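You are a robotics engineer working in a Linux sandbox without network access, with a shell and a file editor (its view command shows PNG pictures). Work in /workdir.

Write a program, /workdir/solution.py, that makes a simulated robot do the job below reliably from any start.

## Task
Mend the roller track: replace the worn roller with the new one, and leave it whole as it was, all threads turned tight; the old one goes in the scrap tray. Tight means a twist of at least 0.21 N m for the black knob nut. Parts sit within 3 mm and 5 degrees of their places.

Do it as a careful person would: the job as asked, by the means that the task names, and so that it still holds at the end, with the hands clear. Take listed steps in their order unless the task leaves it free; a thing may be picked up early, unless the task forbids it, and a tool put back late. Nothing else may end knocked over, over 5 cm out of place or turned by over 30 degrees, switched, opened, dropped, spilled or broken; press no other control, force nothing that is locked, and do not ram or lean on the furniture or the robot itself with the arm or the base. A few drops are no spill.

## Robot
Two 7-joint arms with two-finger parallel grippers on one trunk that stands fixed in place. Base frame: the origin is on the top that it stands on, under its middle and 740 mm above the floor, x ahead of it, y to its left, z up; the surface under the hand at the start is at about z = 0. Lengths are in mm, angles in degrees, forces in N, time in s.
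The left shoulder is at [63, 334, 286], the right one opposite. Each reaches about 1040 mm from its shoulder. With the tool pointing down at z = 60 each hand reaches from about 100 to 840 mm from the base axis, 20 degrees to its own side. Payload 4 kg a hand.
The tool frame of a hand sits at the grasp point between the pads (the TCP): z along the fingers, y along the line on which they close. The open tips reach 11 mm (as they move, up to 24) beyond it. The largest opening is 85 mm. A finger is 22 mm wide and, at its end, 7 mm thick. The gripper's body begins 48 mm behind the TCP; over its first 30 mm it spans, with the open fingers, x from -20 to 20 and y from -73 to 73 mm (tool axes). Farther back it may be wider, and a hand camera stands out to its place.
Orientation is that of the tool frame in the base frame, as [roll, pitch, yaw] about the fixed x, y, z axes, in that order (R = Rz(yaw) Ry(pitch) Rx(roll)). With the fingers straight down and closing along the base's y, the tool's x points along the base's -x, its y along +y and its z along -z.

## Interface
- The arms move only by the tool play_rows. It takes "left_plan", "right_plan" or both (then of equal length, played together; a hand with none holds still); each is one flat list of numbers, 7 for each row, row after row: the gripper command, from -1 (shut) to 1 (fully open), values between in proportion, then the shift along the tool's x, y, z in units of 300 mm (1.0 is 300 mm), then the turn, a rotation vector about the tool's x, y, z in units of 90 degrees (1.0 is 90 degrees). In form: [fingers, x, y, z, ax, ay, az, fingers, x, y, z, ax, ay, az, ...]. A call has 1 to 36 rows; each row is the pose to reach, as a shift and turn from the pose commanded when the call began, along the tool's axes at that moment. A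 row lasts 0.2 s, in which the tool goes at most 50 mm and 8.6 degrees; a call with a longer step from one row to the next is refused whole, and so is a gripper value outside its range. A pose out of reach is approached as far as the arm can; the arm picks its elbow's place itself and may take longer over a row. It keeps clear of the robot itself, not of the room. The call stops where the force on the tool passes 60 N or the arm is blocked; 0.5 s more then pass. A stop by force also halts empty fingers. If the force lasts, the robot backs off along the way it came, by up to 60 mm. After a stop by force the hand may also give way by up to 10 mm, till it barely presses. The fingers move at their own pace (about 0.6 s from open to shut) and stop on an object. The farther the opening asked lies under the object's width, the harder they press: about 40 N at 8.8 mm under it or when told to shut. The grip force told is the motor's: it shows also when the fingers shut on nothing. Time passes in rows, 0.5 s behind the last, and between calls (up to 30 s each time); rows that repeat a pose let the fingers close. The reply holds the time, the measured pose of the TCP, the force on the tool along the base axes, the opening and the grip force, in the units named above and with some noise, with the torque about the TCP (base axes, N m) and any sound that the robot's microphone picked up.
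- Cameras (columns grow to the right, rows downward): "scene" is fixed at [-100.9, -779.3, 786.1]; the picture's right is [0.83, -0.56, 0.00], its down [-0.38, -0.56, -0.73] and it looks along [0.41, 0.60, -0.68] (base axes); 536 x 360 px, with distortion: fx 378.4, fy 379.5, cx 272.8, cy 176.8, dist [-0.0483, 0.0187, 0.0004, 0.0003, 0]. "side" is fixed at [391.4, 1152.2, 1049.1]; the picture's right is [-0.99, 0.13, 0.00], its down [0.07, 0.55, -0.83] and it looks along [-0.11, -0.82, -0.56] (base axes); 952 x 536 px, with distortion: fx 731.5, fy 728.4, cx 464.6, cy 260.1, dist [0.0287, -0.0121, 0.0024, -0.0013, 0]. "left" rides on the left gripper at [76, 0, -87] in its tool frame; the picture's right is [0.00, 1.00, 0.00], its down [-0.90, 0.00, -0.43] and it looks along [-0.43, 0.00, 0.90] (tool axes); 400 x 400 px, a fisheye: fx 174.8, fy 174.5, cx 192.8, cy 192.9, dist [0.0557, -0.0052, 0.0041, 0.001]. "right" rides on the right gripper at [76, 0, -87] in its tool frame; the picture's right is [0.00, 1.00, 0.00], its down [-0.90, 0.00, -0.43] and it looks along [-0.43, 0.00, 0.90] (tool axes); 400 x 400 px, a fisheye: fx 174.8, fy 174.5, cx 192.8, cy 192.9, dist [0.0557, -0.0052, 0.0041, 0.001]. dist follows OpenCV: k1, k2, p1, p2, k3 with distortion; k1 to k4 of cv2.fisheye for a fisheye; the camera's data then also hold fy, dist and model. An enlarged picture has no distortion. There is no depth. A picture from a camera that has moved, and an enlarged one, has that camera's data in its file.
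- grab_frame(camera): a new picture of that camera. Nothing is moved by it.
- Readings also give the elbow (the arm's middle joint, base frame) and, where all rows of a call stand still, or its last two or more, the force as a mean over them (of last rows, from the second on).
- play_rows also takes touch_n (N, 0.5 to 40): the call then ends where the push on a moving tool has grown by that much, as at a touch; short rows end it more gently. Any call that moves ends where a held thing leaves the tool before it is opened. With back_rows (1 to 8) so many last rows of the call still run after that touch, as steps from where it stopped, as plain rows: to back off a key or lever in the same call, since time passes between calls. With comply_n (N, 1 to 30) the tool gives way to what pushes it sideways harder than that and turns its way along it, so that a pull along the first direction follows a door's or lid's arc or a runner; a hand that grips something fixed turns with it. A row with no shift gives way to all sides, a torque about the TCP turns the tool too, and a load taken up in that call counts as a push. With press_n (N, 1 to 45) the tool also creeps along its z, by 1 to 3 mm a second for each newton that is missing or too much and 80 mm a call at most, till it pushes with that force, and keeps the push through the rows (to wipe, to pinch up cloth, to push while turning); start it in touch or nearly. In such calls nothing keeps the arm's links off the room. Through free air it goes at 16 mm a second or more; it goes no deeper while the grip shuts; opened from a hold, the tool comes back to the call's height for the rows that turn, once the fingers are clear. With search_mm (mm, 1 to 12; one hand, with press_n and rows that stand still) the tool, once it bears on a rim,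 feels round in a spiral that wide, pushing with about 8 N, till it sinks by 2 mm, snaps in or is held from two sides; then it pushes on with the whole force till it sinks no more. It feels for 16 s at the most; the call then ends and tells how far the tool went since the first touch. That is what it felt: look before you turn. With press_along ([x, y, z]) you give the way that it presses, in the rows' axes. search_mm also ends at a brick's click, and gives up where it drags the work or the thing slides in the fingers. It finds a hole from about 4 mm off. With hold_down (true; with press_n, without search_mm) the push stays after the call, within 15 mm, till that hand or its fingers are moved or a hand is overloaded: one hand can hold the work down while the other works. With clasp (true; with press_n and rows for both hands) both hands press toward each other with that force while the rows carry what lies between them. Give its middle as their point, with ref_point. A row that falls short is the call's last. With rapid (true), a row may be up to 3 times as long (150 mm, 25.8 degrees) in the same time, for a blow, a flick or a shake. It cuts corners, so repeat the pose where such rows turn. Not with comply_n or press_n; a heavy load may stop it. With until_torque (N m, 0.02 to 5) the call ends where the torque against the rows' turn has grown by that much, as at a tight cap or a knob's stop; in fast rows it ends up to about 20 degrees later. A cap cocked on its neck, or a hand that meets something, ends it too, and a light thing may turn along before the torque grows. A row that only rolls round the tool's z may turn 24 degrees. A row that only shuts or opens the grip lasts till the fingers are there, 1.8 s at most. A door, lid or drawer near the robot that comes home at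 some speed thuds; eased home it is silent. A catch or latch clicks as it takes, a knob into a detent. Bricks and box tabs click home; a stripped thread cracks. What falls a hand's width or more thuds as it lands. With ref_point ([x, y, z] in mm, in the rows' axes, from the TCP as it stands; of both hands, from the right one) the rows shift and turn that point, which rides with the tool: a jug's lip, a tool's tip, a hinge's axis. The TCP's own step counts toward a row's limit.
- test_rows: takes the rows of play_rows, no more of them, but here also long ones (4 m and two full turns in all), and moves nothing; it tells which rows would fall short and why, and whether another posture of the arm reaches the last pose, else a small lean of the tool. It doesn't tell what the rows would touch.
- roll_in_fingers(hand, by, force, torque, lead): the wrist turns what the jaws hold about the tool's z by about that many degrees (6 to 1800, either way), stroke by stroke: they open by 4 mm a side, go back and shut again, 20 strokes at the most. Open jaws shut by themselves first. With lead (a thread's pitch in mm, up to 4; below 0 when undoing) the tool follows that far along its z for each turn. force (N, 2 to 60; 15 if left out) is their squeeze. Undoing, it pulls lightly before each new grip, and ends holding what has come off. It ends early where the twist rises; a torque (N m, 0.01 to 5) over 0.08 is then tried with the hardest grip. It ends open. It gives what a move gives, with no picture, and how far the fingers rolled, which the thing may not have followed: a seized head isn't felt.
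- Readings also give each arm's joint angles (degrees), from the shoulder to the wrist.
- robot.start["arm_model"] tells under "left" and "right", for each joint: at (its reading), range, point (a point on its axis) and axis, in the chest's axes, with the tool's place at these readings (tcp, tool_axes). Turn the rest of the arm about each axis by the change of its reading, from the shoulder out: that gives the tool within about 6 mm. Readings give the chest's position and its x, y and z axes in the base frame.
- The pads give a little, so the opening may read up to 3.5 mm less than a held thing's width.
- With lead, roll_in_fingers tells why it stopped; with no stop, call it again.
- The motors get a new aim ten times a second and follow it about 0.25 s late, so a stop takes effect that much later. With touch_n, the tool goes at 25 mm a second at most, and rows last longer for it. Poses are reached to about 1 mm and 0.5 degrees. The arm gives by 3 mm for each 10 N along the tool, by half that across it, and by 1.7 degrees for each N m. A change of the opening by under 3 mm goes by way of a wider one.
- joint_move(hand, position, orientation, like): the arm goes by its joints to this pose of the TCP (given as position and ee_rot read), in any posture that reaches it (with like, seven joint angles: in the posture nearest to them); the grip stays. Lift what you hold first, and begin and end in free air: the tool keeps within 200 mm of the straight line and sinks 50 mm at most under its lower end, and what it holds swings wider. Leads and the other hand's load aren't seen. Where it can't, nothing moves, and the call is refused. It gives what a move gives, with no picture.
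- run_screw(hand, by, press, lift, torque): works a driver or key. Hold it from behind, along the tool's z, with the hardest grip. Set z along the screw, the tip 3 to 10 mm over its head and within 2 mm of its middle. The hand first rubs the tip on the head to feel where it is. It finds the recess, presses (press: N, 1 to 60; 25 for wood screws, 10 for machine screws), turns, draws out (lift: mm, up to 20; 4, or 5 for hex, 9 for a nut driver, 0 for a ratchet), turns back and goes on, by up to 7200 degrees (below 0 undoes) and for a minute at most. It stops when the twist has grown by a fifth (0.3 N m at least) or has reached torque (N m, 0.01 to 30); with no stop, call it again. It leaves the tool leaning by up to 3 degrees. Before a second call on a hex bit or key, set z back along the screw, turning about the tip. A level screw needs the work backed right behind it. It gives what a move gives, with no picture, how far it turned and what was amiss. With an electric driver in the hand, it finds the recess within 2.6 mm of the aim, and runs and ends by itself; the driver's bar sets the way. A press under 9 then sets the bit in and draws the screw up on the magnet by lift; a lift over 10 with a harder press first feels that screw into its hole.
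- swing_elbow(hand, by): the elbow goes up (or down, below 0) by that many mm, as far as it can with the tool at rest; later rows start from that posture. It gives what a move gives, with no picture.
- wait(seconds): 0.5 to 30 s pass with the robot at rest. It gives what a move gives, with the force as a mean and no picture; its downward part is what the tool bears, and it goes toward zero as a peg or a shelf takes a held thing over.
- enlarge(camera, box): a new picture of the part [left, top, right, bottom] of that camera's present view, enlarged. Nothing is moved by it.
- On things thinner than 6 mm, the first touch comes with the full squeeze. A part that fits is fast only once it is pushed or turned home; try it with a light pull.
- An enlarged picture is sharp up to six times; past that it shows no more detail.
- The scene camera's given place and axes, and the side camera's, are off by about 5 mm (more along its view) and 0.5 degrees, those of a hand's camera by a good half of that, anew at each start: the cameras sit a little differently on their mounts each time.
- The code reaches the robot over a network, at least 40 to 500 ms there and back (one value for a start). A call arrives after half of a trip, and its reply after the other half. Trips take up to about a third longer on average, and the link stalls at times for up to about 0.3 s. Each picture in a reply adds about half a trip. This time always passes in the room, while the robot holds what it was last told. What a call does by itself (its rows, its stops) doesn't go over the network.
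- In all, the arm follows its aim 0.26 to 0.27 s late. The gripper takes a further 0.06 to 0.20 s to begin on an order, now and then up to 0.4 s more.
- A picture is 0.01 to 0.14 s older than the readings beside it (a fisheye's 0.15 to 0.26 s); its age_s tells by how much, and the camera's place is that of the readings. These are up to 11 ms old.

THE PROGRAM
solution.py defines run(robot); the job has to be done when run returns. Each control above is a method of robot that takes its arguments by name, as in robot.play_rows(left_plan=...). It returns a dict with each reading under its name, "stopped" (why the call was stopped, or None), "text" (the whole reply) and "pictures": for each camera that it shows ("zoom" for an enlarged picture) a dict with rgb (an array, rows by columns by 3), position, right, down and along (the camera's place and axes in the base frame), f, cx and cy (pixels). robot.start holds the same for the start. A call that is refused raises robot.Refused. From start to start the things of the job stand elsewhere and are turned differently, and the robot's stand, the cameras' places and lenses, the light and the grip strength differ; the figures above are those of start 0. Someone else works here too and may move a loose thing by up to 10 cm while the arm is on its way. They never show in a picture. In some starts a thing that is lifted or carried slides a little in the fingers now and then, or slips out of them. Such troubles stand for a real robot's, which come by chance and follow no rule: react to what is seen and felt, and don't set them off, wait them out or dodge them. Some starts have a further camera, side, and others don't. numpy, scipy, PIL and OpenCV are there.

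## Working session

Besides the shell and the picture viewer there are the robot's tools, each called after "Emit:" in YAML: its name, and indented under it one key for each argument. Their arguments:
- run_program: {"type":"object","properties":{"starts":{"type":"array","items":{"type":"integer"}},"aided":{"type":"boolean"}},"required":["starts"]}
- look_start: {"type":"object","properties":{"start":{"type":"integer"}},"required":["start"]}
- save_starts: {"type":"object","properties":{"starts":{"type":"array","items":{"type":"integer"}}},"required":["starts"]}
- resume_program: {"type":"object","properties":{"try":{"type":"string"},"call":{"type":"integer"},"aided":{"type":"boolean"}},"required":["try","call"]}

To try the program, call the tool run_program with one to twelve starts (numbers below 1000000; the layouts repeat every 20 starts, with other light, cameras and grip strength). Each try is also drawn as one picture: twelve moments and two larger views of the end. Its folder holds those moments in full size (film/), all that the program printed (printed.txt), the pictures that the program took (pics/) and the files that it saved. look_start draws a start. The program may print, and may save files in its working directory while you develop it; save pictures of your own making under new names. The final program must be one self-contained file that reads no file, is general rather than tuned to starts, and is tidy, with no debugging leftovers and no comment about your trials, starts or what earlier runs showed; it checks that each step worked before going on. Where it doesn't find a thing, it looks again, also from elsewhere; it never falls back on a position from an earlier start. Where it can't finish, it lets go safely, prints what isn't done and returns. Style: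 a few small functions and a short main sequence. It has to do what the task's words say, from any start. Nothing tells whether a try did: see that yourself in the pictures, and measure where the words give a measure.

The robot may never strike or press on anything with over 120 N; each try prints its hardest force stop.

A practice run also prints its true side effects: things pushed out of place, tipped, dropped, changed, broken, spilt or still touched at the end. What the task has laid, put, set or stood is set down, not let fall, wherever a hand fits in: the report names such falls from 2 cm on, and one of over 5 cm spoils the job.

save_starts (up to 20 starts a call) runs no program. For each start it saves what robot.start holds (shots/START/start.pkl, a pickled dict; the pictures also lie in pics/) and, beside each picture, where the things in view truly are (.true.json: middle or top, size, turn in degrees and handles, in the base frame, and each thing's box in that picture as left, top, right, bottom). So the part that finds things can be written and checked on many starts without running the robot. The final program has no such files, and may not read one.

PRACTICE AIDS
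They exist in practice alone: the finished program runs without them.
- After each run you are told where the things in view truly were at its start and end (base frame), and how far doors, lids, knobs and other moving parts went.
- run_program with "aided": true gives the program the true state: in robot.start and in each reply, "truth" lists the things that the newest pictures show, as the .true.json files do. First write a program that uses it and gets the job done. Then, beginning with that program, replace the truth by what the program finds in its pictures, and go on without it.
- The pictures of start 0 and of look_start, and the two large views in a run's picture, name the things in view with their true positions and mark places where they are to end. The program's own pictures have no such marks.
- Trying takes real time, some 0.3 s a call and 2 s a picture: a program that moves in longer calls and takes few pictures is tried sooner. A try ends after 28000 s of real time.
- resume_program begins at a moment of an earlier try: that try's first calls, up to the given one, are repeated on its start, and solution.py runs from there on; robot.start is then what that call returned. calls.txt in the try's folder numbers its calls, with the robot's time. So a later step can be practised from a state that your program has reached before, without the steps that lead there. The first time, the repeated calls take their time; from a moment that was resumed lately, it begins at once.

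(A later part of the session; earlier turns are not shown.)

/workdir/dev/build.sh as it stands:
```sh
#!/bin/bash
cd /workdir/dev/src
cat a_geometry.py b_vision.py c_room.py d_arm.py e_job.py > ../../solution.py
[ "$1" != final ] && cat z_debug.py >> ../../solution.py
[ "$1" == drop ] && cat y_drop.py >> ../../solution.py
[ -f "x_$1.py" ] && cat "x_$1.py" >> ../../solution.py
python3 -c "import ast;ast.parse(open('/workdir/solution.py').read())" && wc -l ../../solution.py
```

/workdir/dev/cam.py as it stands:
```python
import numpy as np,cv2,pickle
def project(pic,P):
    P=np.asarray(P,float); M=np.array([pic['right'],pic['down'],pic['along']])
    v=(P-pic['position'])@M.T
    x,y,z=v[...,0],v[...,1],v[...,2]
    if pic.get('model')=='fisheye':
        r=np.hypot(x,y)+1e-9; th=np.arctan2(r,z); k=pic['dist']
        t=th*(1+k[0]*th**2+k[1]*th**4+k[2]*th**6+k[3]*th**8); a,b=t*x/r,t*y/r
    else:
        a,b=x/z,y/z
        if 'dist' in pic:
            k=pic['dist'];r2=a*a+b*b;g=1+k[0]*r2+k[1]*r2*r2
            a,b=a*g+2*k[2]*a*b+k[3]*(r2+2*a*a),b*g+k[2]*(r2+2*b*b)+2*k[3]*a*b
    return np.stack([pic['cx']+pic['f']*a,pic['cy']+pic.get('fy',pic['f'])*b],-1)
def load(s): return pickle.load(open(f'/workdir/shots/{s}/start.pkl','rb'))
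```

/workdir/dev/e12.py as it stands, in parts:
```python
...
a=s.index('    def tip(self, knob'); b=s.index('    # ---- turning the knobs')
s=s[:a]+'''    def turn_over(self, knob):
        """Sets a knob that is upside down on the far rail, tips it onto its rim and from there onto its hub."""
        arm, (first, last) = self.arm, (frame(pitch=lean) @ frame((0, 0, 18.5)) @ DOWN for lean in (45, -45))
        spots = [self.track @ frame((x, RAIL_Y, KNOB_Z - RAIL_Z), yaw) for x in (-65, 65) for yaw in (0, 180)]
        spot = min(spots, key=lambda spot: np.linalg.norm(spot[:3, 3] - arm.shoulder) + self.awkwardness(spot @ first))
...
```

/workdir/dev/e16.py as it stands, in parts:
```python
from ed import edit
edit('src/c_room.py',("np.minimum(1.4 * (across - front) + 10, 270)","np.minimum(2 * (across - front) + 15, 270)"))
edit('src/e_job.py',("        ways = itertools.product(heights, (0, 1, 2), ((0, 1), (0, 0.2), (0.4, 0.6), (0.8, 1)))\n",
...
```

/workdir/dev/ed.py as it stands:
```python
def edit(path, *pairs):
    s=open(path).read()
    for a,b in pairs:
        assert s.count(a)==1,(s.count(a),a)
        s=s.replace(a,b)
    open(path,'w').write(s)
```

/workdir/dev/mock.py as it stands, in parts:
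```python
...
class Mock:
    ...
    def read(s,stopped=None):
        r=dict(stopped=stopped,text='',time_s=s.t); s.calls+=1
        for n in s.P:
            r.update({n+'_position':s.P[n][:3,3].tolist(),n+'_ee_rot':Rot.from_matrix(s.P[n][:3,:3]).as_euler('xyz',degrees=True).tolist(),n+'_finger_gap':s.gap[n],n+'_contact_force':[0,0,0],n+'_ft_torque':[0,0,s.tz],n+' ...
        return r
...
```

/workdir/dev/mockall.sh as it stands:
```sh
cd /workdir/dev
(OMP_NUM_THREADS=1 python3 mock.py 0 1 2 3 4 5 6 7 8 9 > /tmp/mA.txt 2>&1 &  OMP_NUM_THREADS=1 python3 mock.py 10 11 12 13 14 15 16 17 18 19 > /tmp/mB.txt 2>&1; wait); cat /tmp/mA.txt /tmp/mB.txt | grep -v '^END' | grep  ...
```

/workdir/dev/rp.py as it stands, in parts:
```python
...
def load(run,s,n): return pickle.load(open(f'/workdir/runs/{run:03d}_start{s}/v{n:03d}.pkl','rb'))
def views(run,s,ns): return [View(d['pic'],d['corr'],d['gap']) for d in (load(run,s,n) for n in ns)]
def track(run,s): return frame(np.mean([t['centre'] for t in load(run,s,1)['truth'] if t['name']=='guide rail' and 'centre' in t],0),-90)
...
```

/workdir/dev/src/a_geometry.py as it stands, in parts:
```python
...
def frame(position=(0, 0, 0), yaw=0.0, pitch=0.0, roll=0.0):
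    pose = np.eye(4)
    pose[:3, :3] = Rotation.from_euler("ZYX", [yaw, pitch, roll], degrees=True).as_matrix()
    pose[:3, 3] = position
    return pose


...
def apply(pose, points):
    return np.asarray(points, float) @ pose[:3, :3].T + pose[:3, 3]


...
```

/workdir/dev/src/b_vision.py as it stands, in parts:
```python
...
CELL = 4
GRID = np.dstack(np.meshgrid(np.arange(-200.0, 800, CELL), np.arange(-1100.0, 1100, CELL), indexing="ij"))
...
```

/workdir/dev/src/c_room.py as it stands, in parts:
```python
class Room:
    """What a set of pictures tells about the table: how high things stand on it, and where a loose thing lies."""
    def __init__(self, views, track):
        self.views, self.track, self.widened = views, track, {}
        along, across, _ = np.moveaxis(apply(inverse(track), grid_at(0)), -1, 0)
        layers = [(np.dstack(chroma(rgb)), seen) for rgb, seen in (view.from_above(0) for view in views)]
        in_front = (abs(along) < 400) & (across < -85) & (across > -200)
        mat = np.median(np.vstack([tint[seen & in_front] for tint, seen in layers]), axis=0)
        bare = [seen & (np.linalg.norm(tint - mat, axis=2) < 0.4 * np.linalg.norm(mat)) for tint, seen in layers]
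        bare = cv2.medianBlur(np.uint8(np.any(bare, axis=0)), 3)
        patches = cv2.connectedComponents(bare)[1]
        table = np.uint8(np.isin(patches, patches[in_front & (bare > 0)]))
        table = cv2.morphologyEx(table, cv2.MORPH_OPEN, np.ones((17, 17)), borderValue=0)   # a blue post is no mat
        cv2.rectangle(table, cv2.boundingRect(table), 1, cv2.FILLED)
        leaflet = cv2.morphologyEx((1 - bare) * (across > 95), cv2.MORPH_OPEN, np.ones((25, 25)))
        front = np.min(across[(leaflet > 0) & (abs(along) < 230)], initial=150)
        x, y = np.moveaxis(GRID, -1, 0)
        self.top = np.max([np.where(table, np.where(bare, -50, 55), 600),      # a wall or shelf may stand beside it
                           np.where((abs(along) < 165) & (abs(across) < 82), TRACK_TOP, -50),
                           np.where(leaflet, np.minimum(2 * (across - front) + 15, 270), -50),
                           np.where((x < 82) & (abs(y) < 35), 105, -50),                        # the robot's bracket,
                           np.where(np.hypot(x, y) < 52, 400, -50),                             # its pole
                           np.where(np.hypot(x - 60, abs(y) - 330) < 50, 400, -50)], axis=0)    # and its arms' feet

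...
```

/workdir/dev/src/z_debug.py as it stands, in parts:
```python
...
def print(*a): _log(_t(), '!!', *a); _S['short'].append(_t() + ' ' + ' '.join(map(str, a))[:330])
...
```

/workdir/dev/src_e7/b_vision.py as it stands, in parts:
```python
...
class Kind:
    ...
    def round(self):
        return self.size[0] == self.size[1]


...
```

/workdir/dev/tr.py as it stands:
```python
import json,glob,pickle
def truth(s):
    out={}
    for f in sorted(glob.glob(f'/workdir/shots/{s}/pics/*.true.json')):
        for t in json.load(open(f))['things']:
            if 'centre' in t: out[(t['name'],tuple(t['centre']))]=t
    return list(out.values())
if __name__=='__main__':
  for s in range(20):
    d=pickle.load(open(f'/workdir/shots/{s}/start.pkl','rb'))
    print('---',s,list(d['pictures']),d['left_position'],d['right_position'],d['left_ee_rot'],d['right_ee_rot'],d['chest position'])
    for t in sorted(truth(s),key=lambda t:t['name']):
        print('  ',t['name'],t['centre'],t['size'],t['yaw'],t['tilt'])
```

```bash
cd /workdir/dev; cat mock.py; cat src/z_debug.py; cat /tmp/mA.txt /tmp/mB.txt | cut -c1-200 | head -80
```

```text
"""A crude kinematic stand-in for the robot: only for catching Python errors and looking at plans."""
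import sys,os,importlib.util,itertools; sys.path.insert(0,'/workdir/dev')
import numpy as np,cv2
from cam import load; from tr import truth
spec=importlib.util.spec_from_file_location('sol','/workdir/solution.py'); S=importlib.util.module_from_spec(spec); sys.modules['sol']=S; spec.loader.exec_module(S)
from scipy.spatial.transform import Rotation as Rot
class Refused(Exception): pass
class Mock:
    Refused=Refused
    def __init__(s,k):
        s.start=d=load(k); s.t=0; s.calls=0
        s.P={n:S.frame(d[n+'_position'],*d[n+'_ee_rot'][::-1]) for n in ('left','right')}
        s.cmd=dict(s.P); s.gap={'left':85,'right':85}; s.held=None; s.tz=0
        s.mount={n:S.inverse(s.P[n])@S.View(d['pictures'][n]).pose for n in s.P}
        T=truth(k); s.obj=[]; c=np.mean([t['centre'] for t in T if t['name']=='black knob nut'],0); s.c=c
        add=lambda name,solid,col,pose,w=0:s.obj.append(dict(name=name,solid=solid,col=col,pose=pose,w=w,turn=0))
        add('frame',S.box(320,154,20),(120,120,125),S.frame((c[0],c[1],10),-90))
        for y in (-68,68):
            add('wall',S.box(320,18,20)+(0,0,6),(150,150,150),S.frame((c[0]+y,c[1],30),-90))
            add('rail',S.RAIL.solids[0],(190,160,50),S.frame((c[0]+y,c[1],54),-90),18)
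            add('knob',np.vstack([S.ring(28)+(0,0,7.5),S.ring(26)+(0,0,0)]),(45,45,48),S.frame((c[0]+y,c[1],69.5),-90),27); s.obj[-1]['home']=s.obj[-1]['pose']
        add('mat',S.box(880,2000,0),(75,120,148),S.frame((325,c[1]+390,-0.01))); s.obj[-1]['low']=2
        add('other',S.box(250,400,30),(150,110,80),S.frame((280,c[1]+700,15)))
        for y in S.SLOTS: add('roller',S.ROLLER.solids[0],(80,72,66) if y==-75 else (50,85,175),S.frame((c[0],c[1]+y,36)),28)
        for t in T:
            if t['name']=='roller' and t['centre'][2]<32:
                add('roller',S.ROLLER.solids[0],(50,85,175),S.frame(t['centre'],t['yaw']+90),28); add('rest',S.box(160,60,8),(170,170,175),S.frame((*t['centre'][:2],4),t['yaw']+90))
            if t['name']=='leaflet': add('leaflet',np.array([(x,y,z) for x in(-210,210) for y,z in((-96,0),(96,0),(40,265))],float),(220,220,215),S.frame((*t['centre'][:2],0),t['yaw']))
        tr=[t for t in T if t['name']=='scrap tray'] or [dict(centre=(c[0]+10,c[1]-300),yaw=-90)]
        add('tray',S.box(180,110,4),(170,50,50),S.frame((*tr[0]['centre'][:2],33),tr[0]['yaw']+90)); s.obj[-1]['low']=1
    def read(s,stopped=None):
        r=dict(stopped=stopped,text='',time_s=s.t); s.calls+=1
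        for n in s.P:
            r.update({n+'_position':s.P[n][:3,3].tolist(),n+'_ee_rot':Rot.from_matrix(s.P[n][:3,:3]).as_euler('xyz',degrees=True).tolist(),n+'_finger_gap':s.gap[n],n+'_contact_force':[0,0,0],n+'_ft_torque':[0,0,s.tz],n+'_joint angles':[np.degrees(np.arctan2(s.P[n][1,3]+330,s.P[n][0,3]-60))]*7})
        return r
    def near(s,tool):
        L=[o for o in s.obj if o['name']=='leaflet' and abs(o['pose'][1,3]-s.c[1])<300][0]['pose']
        pts=np.c_[S.apply(tool,S.HAND[:,:3]),S.HAND[:,3]]
        if s.held: pts=np.vstack([pts,np.c_[S.apply(tool@s.rel,s.held['solid']),np.zeros(len(s.held['solid']))]])
        q=S.apply(S.inverse(L),pts[:,:3])-(0,-96.5,0); u=np.array([136.5,265])/298
        t=np.clip(q[:,1:]@u,0,298); d=np.sqrt(((q[:,1:]-t[:,None]*u)**2).sum(1)+np.maximum(abs(q[:,0])-210,0)**2)-pts[:,3]
        s.best=min(getattr(s,'best',(999,)),(round(d.min()),int(d.argmin()),round(s.t),s.held['name'] if s.held else '',tool[:3,3].round().tolist()))
        if s.held: s.high=max(getattr(s,'high',0),round((tool@s.rel)[2,3]))
    def wait(s,seconds): s.t+=seconds+.3; return s.read()
    def joint_move(s,hand,position,orientation,like): s.P[hand]=s.cmd[hand]=S.frame(position,*orientation[::-1]); s.t+=8; return s.read()
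    def test_rows(s,**k): assert len(list(k.values())[0])<=36*7; return dict(text='every row is in reach')
    def play_rows(s,left_plan=None,right_plan=None,touch_n=None,until_torque=None,press_n=None,**k):
        n='left' if left_plan else 'right'; rows=np.reshape(left_plan or right_plan,(-1,7)); assert len(rows)<=36
        base=s.cmd[n]; last=np.eye(4); s.t+=.8
        for r in rows:
            M=S.motion(np.r_[r[1:4]*300,r[4:]*90]); d=S.vector_of(S.inverse(last)@M); last=M; s.t+=.2
            roll=np.abs(d[:5]).max()<1e-2
            if np.linalg.norm(d[:3])>50 or np.linalg.norm(d[3:])>(24 if roll else 8.6): raise Refused(str(d))
            new=base@M; dyaw=S.wrap(S.yaw_of(new)-S.yaw_of(s.cmd[n])); s.cmd[n]=s.P[n]=new; g=(r[0]+1)*42.5
            if g>10: 
                if s.held and s.held['name']=='knob' and S.distance(s.held['pose'],s.held['home'])<14 and s.held['turn']>=2160: s.held['turn']=2159; s.held['pose']=S.raised(s.held['home'],6)
                s.held=None; s.gap[n]=g; s.tz=0
            elif not s.held:
                tip=S.apply(new,(0,0,19)); o=[o for o in s.obj if o['w'] and (abs(S.apply(S.inverse(o['pose']),tip))<np.ptp(o['solid'],axis=0)/2+4).all()]
                if o: s.held=o[0]; s.rel=S.inverse(new)@o[0]['pose']
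                s.gap[n]=o[0]['w'] if o else 0
            s.near(new)
            h=s.held
            if h and h['name']=='knob' and h['turn']<2160:
                h['turn']+=dyaw; h['pose']=S.raised(h['home'],h['turn']/360); s.tz=max(0,-h['turn']*.01) if dyaw<=0 else 0
                s.P[n]=S.raised(new,(h['pose']-new@s.rel)[2,3]*.8)
                if until_torque and s.tz>until_torque: s.cmd[n]=s.P[n]; return s.read('torque')
            elif h: h['pose']=new@s.rel
        h=s.held
        if touch_n and h and s.cmd[n][2,3]<base[2,3]-10:
            s.cmd[n]=s.P[n]=S.raised(s.P[n],5); h['pose']=S.raised(h['pose'],5); return s.read('touch')
        return s.read()
    def grab_frame(s,camera):
        cam=s.P[camera]@s.mount[camera]; pic=dict(s.start['pictures'][camera],position=cam[:3,3],right=cam[:3,0],down=cam[:3,1],along=cam[:3,2]); v=S.View(pic)
        im=np.zeros((1600,1600,3),np.uint8); im[:]=(110,110,110)
        for o in sorted(s.obj,key=lambda o:-o['low'] if o.get('low') else o['pose'][2,3]):
            rays=S.apply(o['pose'],o['solid'])-v.pose[:3,3]; cs=o['solid'][cv2.convexHull((rays[:,:2]/np.maximum(-rays[:,2:],1)).astype(np.float32),returnPoints=False).ravel()]
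            pts=np.vstack([np.linspace(a,b,30) for a,b in zip(cs,np.roll(cs,-1,0))]); px,_=v.project(S.apply(o['pose'],pts))
            cv2.fillPoly(im,[(px*64+24).astype(np.int32)],o['col'],8,4)
            for h in {'rail':S.RAIL.holes,'knob':S.KNOB.holes}.get(o['name'],()):
                cv2.fillPoly(im,[(v.project(S.apply(o['pose'],S.ring(7.2)+h))[0]*64+24).astype(np.int32)],(10,10,10),8,4)
        pic['rgb']=cv2.resize(im,(400,400),interpolation=cv2.INTER_AREA); s.t+=.5; return dict(pictures={camera:pic})
if __name__=='__main__':
    for k in sys.argv[1:]:
        import time; t=time.time(); os.makedirs(f'/tmp/mock/{k}',exist_ok=True); os.chdir(f'/tmp/mock/{k}')
        m=Mock(int(k)); print('=====',k); S._S.update(n=0,log=[],short=[]); S.run(m); print('time %.0f calls %d real %.0f'%(m.t,m.calls,time.time()-t),'leaflet',m.best,'highest',m.high)

# ======================= DEV ONLY =======================
import pickle, functools, traceback, builtins
np.set_printoptions(precision=1, suppress=True, linewidth=200)
_S = dict(n=0, arm=None, truth=None, quiet=0, log=[], short=[])
def _log(*a): _S['log'].append(' '.join(map(str, a)))
def print(*a): _log(_t(), '!!', *a); _S['short'].append(_t() + ' ' + ' '.join(map(str, a))[:330])
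def _pp(p): return 'None' if p is None else str(np.r_[p[:3, 3], Rotation.from_matrix(p[:3, :3]).as_euler('ZYX', degrees=True)])
def _t(): return '%6.1f' % (_S['arm'].reading['time_s'] if _S['arm'] else 0)
def _look(self):
    r = self.robot.grab_frame(camera=self.side); _S['truth'] = r.get('truth'); _S['n'] += 1
    pickle.dump(dict(pic=r['pictures'][self.side], truth=r.get('truth'), corr=self.correction, tool=self.pose, gap=self.read('finger_gap')), open('v%03d.pkl' % _S['n'], 'wb'))
    return View(r['pictures'][self.side], self.correction, self.read('finger_gap'))
Arm.look = _look
_follow = Arm.follow
def _f(self, poses, openings=None, **o):
    _S['arm'] = self
    ok = _follow(self, poses, openings, **o); r = self.reading; n = self.side
    snd = [l for l in r['text'].split('\n') if 'sound' in l or 'hear' in l or 'short' in l or 'reach' in l]
    if o or not ok or snd:
        _log(_t(), '   f', len(poses), list(o), self.coordinates(self.pose), 'lag', (poses[-1] - self.pose)[:3, 3], 'F', r[n + '_contact_force'], 'Tz', r[n + '_ft_torque'][2], 'gap', r[n + '_finger_gap'], r.get(n + '_grasp_force'),
             'J', np.round(r[n + '_joint angles']).astype(int), (r['stopped'] or '')[:130], snd or '')
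    return ok
Arm.follow = _f
_names = {id(RAIL): 'guide rail', id(KNOB): 'black knob nut', id(ROLLER): 'roller', id(WORN): 'worn roller', id(TRAY): 'scrap tray'}
def _true(kind, pose):
    T = [t for t in _S['truth'] or [] if t['name'] == _names.get(id(kind)) and 'centre' in t]
    t = min(T, key=lambda t: np.linalg.norm(t['centre'] - pose[:3, 3])) if T and pose is not None else None
    return t and ('TRUE', t['centre'], t['yaw'], t['tilt'])
_fit = fit
def fit(views, kind, pose, spread, mount_spread=(0,) * 6):
    out = _fit(views, kind, pose, spread, mount_spread)
    if not _S['quiet'] or (_S['quiet'] == 1):
        _log(_t(), '  fit v%03d' % _S['n'], _names.get(id(kind), 'track'), 'guess', _pp(pose), '->', _pp(out[0]), 'sup %.2f' % out[2], _true(kind, out[0]), vector_of(out[1]).round(2).tolist() if any(mount_spread) else '')
    if _S['quiet']: _S['quiet'] += 1
    return out
_locate = Room.locate
def _lc(self, kind, last, *a):
    _S['quiet'] = 1
    try: out = _locate(self, kind, last, *a)
    finally: k, _S['quiet'] = _S['quiet'] - 1, 0
    _log(_t(), '  locate', _names[id(kind)], k, 'fits ->', _pp(out), _true(kind, out))
    return out
Room.locate = _lc
def _trace(cls, name, show=None):
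    f = getattr(cls, name)
    @functools.wraps(f)
    def g(self, *a, **k):
        label = a[0].name if a and isinstance(a[0], Part) else ''
        if show is None: _log(_t(), '>', name, label, k or '')
        out = f(self, *a, **k)
        if show: _log(_t(), ' ', name, label, show(self, a, out))
        return out
    setattr(cls, name, g)
for _n in ('take_off', 'scrap', 'put_in', 'screw_on', 'survey', 'recover', 'turn_over', 'roll_over'): _trace(Bench, _n)
_trace(Bench, 'choose', lambda s, a, o: 'pick %s place %s target %s' % (s.arm.coordinates(o[0] @ o[1]), s.arm.coordinates(o[2] @ o[1]), _pp(o[2])))
_trace(Bench, 'take_hold', lambda s, a, o: o)
_trace(Bench, 'run_down', lambda s, a, o: (o, round(a[0].turns)))
_trace(Bench, 'lower', lambda s, a, o: o)
_trace(Bench, 'deliver', lambda s, a, o: 'sunk %.1f' % o)
_trace(Bench, 'search_gaps', lambda s, a, o: _pp(o))
def _where(robot, kind):
    return [(t['centre'], t['yaw'], t['tilt']) for t in robot.grab_frame(camera='scene').get('truth') or [] if t['name'] == _names[id(kind)] and 'centre' in t]
_trace(Arm, 'twist', lambda s, a, o: '%.2f' % o)
_trace(Arm, 'take_posture', lambda s, a, o: (s.side, o, s.coordinates(a[0]), s.read('joint angles').round()))
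_carry0 = Bench.carry
def _c0(self, target):
    r = self.route(self.arm.aim, above(target, self.hold), balls(self.held.kind, self.hold))
    if r is None: print('NO ROUTE', self.held.name)
    else: _log(_t(), '  route', len(r), 'top %.0f' % max(p[2, 3] for p in r))
    return _carry0(self, target)
Bench.carry = _c0
_reaches = Arm.reaches
def _r(self, *legs):
    ok = _reaches(self, *legs)
    if not ok:
        q = [pose for leg in legs for pose in leg[::-(len(leg) * len(legs) // 36 + 1)][::-1]]
        _log('     unreachable', self.coordinates(legs[0][-1]), self.coordinates(q[-1]), len(q), self.robot.test_rows(**self.plan(q, [self.opening] * 36))['text'][:260].replace('\n', ' '))
    return ok
Arm.reaches = _r
_run = run
def run(robot):
    try: _run(robot)
    except Exception: _log(traceback.format_exc()); _S['short'].append(traceback.format_exc()[-400:])
    open('log.txt', 'w').write('\n'.join(_S['log']) + '\n')
    builtins.print('\n'.join(_S['short'][-16:]), '\nEND', _t(), 'searches', sum('search_mm' in l for l in _S['log']))
===== 0
 
END 1165.9 searches 0
time 1166 calls 272 real 31 leaflet (40, 13, 439, 'rail', [277.0, -475.0, 122.0]) highest 100
===== 1
 
END 1184.5 searches 0
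time 1185 calls 284 real 32 leaflet (57, 6, 825, '', [364.0, -476.0, 26.0]) highest 100
===== 2
 
END 1018.9 searches 0
time 1019 calls 241 real 28 leaflet (60, 6, 486, 'roller', [303.0, -310.0, 30.0]) highest 100
===== 3
 
END 1021.1 searches 0
time 1021 calls 240 real 34 leaflet (15, 13, 412, 'rail', [311.0, 80.0, 120.0]) highest 100
===== 4
 
END 1185.9 searches 0
time 1186 calls 284 real 33 leaflet (35, 0, 1, '', [536.0, -33.0, 316.0]) highest 100
===== 5
 
END 1175.7 searches 0
time 1176 calls 278 real 37 leaflet (94, 6, 827, '', [364.0, -524.0, 26.0]) highest 100
===== 6
 
END 1016.3 searches 0
time 1016 calls 240 real 31 leaflet (33, 6, 223, 'knob', [358.0, -10.0, 88.0]) highest 100
===== 7
 
END 1178.9 searches 0
time 1179 calls 278 real 36 leaflet (30, 7, 400, 'knob', [304.0, 148.0, 21.0]) highest 100
===== 8
 
END 1179.3 searches 0
time 1179 calls 278 real 32 leaflet (51, 0, 1, '', [538.0, -17.0, 320.0]) highest 100
===== 9
 
END 1184.3 searches 0
time 1184 calls 283 real 32 leaflet (41, 13, 512, 'rail', [307.0, -271.0, 120.0]) highest 100
===== 10
 
END 1161.9 searches 0
time 1162 calls 272 real 30 leaflet (45, 13, 501, 'rail', [355.0, -410.0, 120.0]) highest 100
===== 11
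 
END 1188.5 searches 0
time 1189 calls 284 real 32 leaflet (3, 13, 516, 'rail', [361.0, -85.0, 120.0]) highest 100
===== 12
 
END 1185.1 searches 0
time 1185 calls 284 real 30 leaflet (55, 6, 641, 'roller', [389.0, -124.0, 117.0]) highest 100
===== 13
 
END 1186.5 searches 0
time 1187 calls 284 real 40 leaflet (18, 17, 515, 'rail', [305.0, -161.0, 120.0]) highest 100
===== 14
 
END 1182.5 searches 0
time 1183 calls 282 real 38 leaflet (49, 6, 628, '', [341.0, -43.0, 45.0]) highest 100
===== 15
 
END 1018.7 searches 0
time 1019 calls 241 real 32 leaflet (57, 6, 843, 'knob', [358.0, -10.0, 89.0]) highest 100
===== 16
 
END 1020.9 searches 0
time 1021 calls 240 real 32 leaflet (53, 1, 1, '', [541.0, 54.0, 342.0]) highest 100
===== 17
 
END 1185.9 searches 0
time 1186 calls 284 real 34 leaflet (51, 6, 826, '', [304.0, -176.0, 26.0]) highest 100
===== 18
 
END 1012.3 searches 0
time 1012 calls 239 real 30 leaflet (83, 13, 346, 'rail', [319.0, -261.0, 120.0]) highest 100
===== 19
 
END 1172.1 searches 0
time 1172 calls 277 real 34 leaflet (56, 49, 639, 'roller', [371.0, -263.0, 115.0]) highest 100
```

```bash
cd /workdir/dev; cat rp.py; ls /workdir /workdir/tries 2>/dev/null | head -80; grep -n "choose\|route" /tmp/mock/11/log.txt | head -40
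```

```text
import sys,pickle,numpy as np,cv2,types
for f in ('a_geometry','b_vision','c_room','d_arm','e_job'): exec(open(f'/workdir/dev/src/{f}.py').read())
np.set_printoptions(precision=1,suppress=True,linewidth=200)
def load(run,s,n): return pickle.load(open(f'/workdir/runs/{run:03d}_start{s}/v{n:03d}.pkl','rb'))
def views(run,s,ns): return [View(d['pic'],d['corr'],d['gap']) for d in (load(run,s,n) for n in ns)]
def track(run,s): return frame(np.mean([t['centre'] for t in load(run,s,1)['truth'] if t['name']=='guide rail' and 'centre' in t],0),-90)
def bench(run,s,ns,side='right'):
    R=types.SimpleNamespace(start={side+'_position':[0,0,0],side+'_ee_rot':[0,0,0]},Refused=KeyError)
    b=Bench(Arm(R,side),track(run,s)); b.room=Room(views(run,s,ns),b.track); return b
def show(b,poses,shape,out='/tmp/a.png'):
    t=b.room.top; im=np.dstack([np.clip(t+50,0,255)]*3).astype(np.uint8); im[t>=400]=(0,0,160); im=cv2.resize(im,None,fx=3,fy=3,interpolation=0)
    for p in poses:
        for q in shape:
            c=apply(p,q[:3]); ij=(c[:2]-GRID[0,0])/CELL*3
            if c[2]-q[3]<140: cv2.circle(im,(int(ij[1]),int(ij[0])),int(q[3]/CELL*3),(0,255,0),1)
    cv2.imwrite(out,im[::-1,::-1][:,500:])
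/workdir:
dev
pics
runs
shots
solution.py
start0
22: 273.0   choose near knob pick [ 222.4 -256.5  120.5   83.4   15.    -0. ] place [124.   91.5  28.   90.   15.   -0. ] target [124.   88.    7.5  90.    0.    0. ]
23: 273.0   route 15 top 121
36: 388.5   choose far knob pick [ 358.  -260.   118.5  153.2    0.    -0. ] place [352. -20.  26. 135.  -0.  -0.] target [352.  -20.    7.5 135.    0.    0. ]
37: 388.5   route 11 top 118
47: 438.6   choose near rail pick [ 222.  -254.3   75.9   90.    25.    -0. ] place [ 129.7 -668.    29.9    0.    25.    -0. ] target [ 124. -668.    8. -180.    0.    0.]
53: 450.2   route 19 top 122
63: 501.9   choose far rail pick [ 358.  -260.    73.5   90.     0.    -0. ] place [364.  148.   27.5   0.    0.   -0. ] target [ 364.  148.    8. -180.    0.    0.]
69: 513.5   route 16 top 120
81: 564.6   choose worn roller pick [ 292.8 -335.    53.3    0.    12.    -0. ] place [ 302.9 -559.9   34.8    0.1   12.    -0. ] target [ 300.  -559.9   17.5    0.1    0.     0. ]
84: 575.2   route 10 top 117
87: 578.2   route 3 top 117
101: 627.1   choose new roller pick [244.3  32.9  45.3  22.   12.   -0. ] place [ 292.8 -335.    53.3    0.    12.    -0. ] target [ 290. -335.   36.    0.    0.    0.]
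107: 640.7   route 15 top 117
121: 690.4   choose far rail pick [363.8 148.   27.5  -0.    0.   -0. ] place [ 358.  -260.    73.5   90.     0.    -0. ] target [ 358. -260.   54.  -90.    0.    0.]
127: 705.6   route 16 top 120
141: 754.1   choose near rail pick [ 130.  -667.9   29.9   -0.    25.    -0. ] place [ 222.  -254.3   75.9   90.    25.    -0. ] target [ 222. -260.   54.  -90.    0.    0.]
147: 769.3   route 19 top 122
161: 818.4   choose far knob pick [351.8 -20.   26.   45.    0.   -0. ] place [ 358. -260.   94.   30.    0.   -0.] target [ 358.  -260.    75.5   30.     0.     0. ]
166: 833.1   route 11 top 118
194: 987.3   choose near knob pick [125.6  90.8  28.   60.   15.   -0. ] place [ 223.7 -257.    96.    60.    15.    -0. ] target [ 222.  -260.    75.5   60.     0.     0. ]
199:1002.0   route 15 top 121
```

```bash
cd /workdir/dev; cat > lf.py <<'E'
import sys,pickle,glob,re
from rp import *
from tr import truth
def lf(run,s):
    log=open(f'/workdir/runs/{run:03d}_start{s}/log.txt').read()
    tr=track(run,s)
    out=[]
    L=[t for t in truth(s%20) if t['name']=='leaflet']
    n=len(glob.glob(f'/workdir/runs/{run:03d}_start{s}/v*.pkl'))
    vs=views(run,s,[5,6,7]); room=Room(vs,tr)
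    t=room.top
    im=np.dstack([np.clip(t+50,0,255)]*3).astype(np.uint8); im[t>=400]=(0,0,160)
    tt=[t for k in range(1,8) for t in load(run,s,k)['truth'] if t['name']=='leaflet']
    tt=min(tt,key=lambda t:abs(t['centre'][1]-tr[1,3]))
    P=frame((*tt['centre'][:2],0),tt['yaw'])
    c=(apply(P,[(-210,-96.5,0),(210,-96.5,0),(210,96.5,0),(-210,96.5,0)])[:,:2]-GRID[0,0])/CELL
    cv2.polylines(im,[c[:,::-1].round().astype(np.int32)],True,(0,255,0),1)
    j=int((tr[1,3]+1100)/CELL)
    im=im[60:230,j-130:j+130][::-1,::-1]
    return cv2.resize(im,None,fx=2,fy=2,interpolation=0),tt
ims=[]
for s in range(700,712):
    im,tt=lf(40,s); print(s,tt['centre'],tt['yaw'],tt.get('size')); ims.append(im)
cv2.imwrite('/tmp/a.png',np.vstack([np.hstack(ims[k:k+3]) for k in range(0,12,3)]))
E
python3 lf.py
```

```text
700 [537.0, -214.0, 133.0] -99.0 [420.0, 193.0, 265.0]
701 [548.0, -326.0, 133.0] -83.0 [420.0, 193.0, 265.0]
702 [560.0, -121.0, 133.0] -98.0 [420.0, 193.0, 265.0]
703 [482.0, -10.0, 133.0] -87.0 [420.0, 193.0, 265.0]
704 [474.0, -287.0, 133.0] -92.0 [420.0, 193.0, 265.0]
705 [604.0, -433.0, 133.0] -93.0 [420.0, 193.0, 265.0]
706 [501.0, 21.0, 133.0] -90.0 [420.0, 193.0, 265.0]
707 [476.0, -104.0, 133.0] -80.0 [420.0, 193.0, 265.0]
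708 [517.0, -290.0, 133.0] -78.0 [420.0, 193.0, 265.0]
709 [468.0, -377.0, 133.0] -95.0 [420.0, 193.0, 265.0]
710 [552.0, -77.0, 133.0] -87.0 [420.0, 193.0, 265.0]
711 [555.0, -164.0, 133.0] -80.0 [420.0, 193.0, 265.0]
```

View /tmp/a.png

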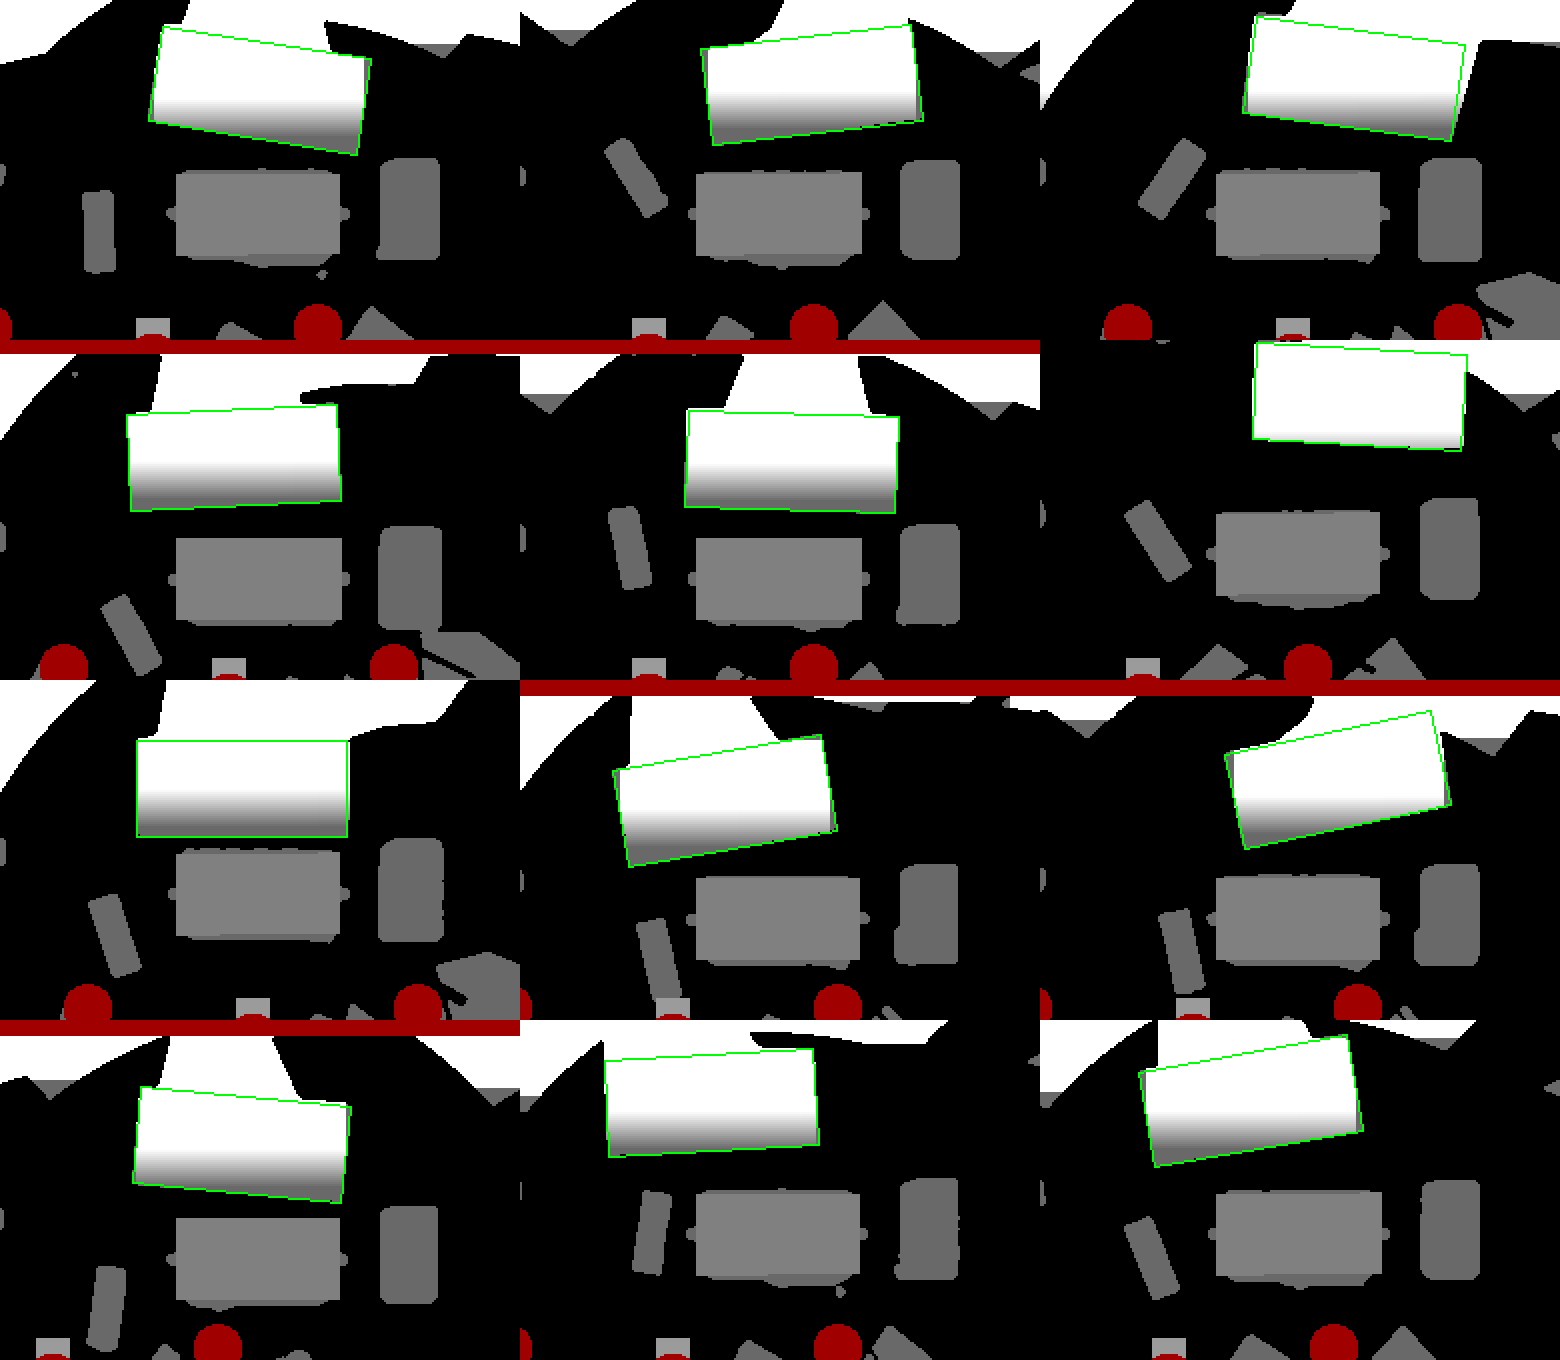

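```bash
cd /workdir/dev; cat > e17.py <<'E'
from ed import edit
edit('src/c_room.py',("""        leaflet = cv2.morphologyEx((1 - bare) * (across > 95), cv2.MORPH_OPEN, np.ones((25, 25)))
""","""        leaflet = cv2.dilate(cv2.erode((1 - bare) * (across > 95), np.ones((25, 25))), np.ones((25, 39)))
"""))
E
python3 e17.py; ./build.sh debug; bash mockall.sh
```

```text
1159 ../../solution.py
===== 0
time 1166 calls 272 real 27 leaflet (40, 13, 439, 'rail', [277.0, -475.0, 122.0]) highest 100
===== 1
time 1185 calls 284 real 27 leaflet (57, 6, 825, '', [364.0, -476.0, 26.0]) highest 100
===== 2
time 1019 calls 241 real 25 leaflet (60, 6, 486, 'roller', [303.0, -310.0, 30.0]) highest 100
===== 3
time 1023 calls 240 real 25 leaflet (47, 13, 348, 'rail', [379.0, -327.0, 120.0]) highest 100
===== 4
time 1186 calls 284 real 27 leaflet (35, 0, 1, '', [536.0, -33.0, 316.0]) highest 100
===== 5
time 1176 calls 278 real 27 leaflet (94, 6, 827, '', [364.0, -524.0, 26.0]) highest 100
===== 6
time 1016 calls 240 real 24 leaflet (33, 6, 223, 'knob', [358.0, -10.0, 88.0]) highest 100
===== 7
time 1179 calls 278 real 26 leaflet (40, 7, 400, 'knob', [292.0, 148.0, 21.0]) highest 100
===== 8
time 1179 calls 278 real 29 leaflet (51, 0, 1, '', [538.0, -17.0, 320.0]) highest 100
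===== 9
time 1186 calls 283 real 30 leaflet (46, 6, 330, 'knob', [308.0, -410.0, 88.0]) highest 100
===== 10
time 1162 calls 272 real 27 leaflet (45, 13, 501, 'rail', [355.0, -410.0, 120.0]) highest 100
===== 11
time 1190 calls 284 real 28 leaflet (46, 6, 829, '', [352.0, -20.0, 26.0]) highest 100
===== 12
time 1185 calls 284 real 27 leaflet (55, 6, 641, 'roller', [389.0, -124.0, 117.0]) highest 100
===== 13
time 1187 calls 284 real 30 leaflet (18, 17, 515, 'rail', [305.0, -161.0, 120.0]) highest 100
===== 14
time 1183 calls 282 real 28 leaflet (49, 6, 628, '', [341.0, -43.0, 45.0]) highest 100
===== 15
time 1019 calls 241 real 25 leaflet (57, 6, 843, 'knob', [358.0, -10.0, 89.0]) highest 100
===== 16
time 1021 calls 240 real 24 leaflet (53, 1, 1, '', [541.0, 54.0, 342.0]) highest 100
===== 17
time 1186 calls 284 real 27 leaflet (51, 6, 826, '', [304.0, -176.0, 26.0]) highest 100
===== 18
time 1012 calls 239 real 26 leaflet (83, 13, 346, 'rail', [319.0, -261.0, 120.0]) highest 100
===== 19
time 1172 calls 277 real 33 leaflet (56, 49, 639, 'roller', [371.0, -263.0, 115.0]) highest 100
```

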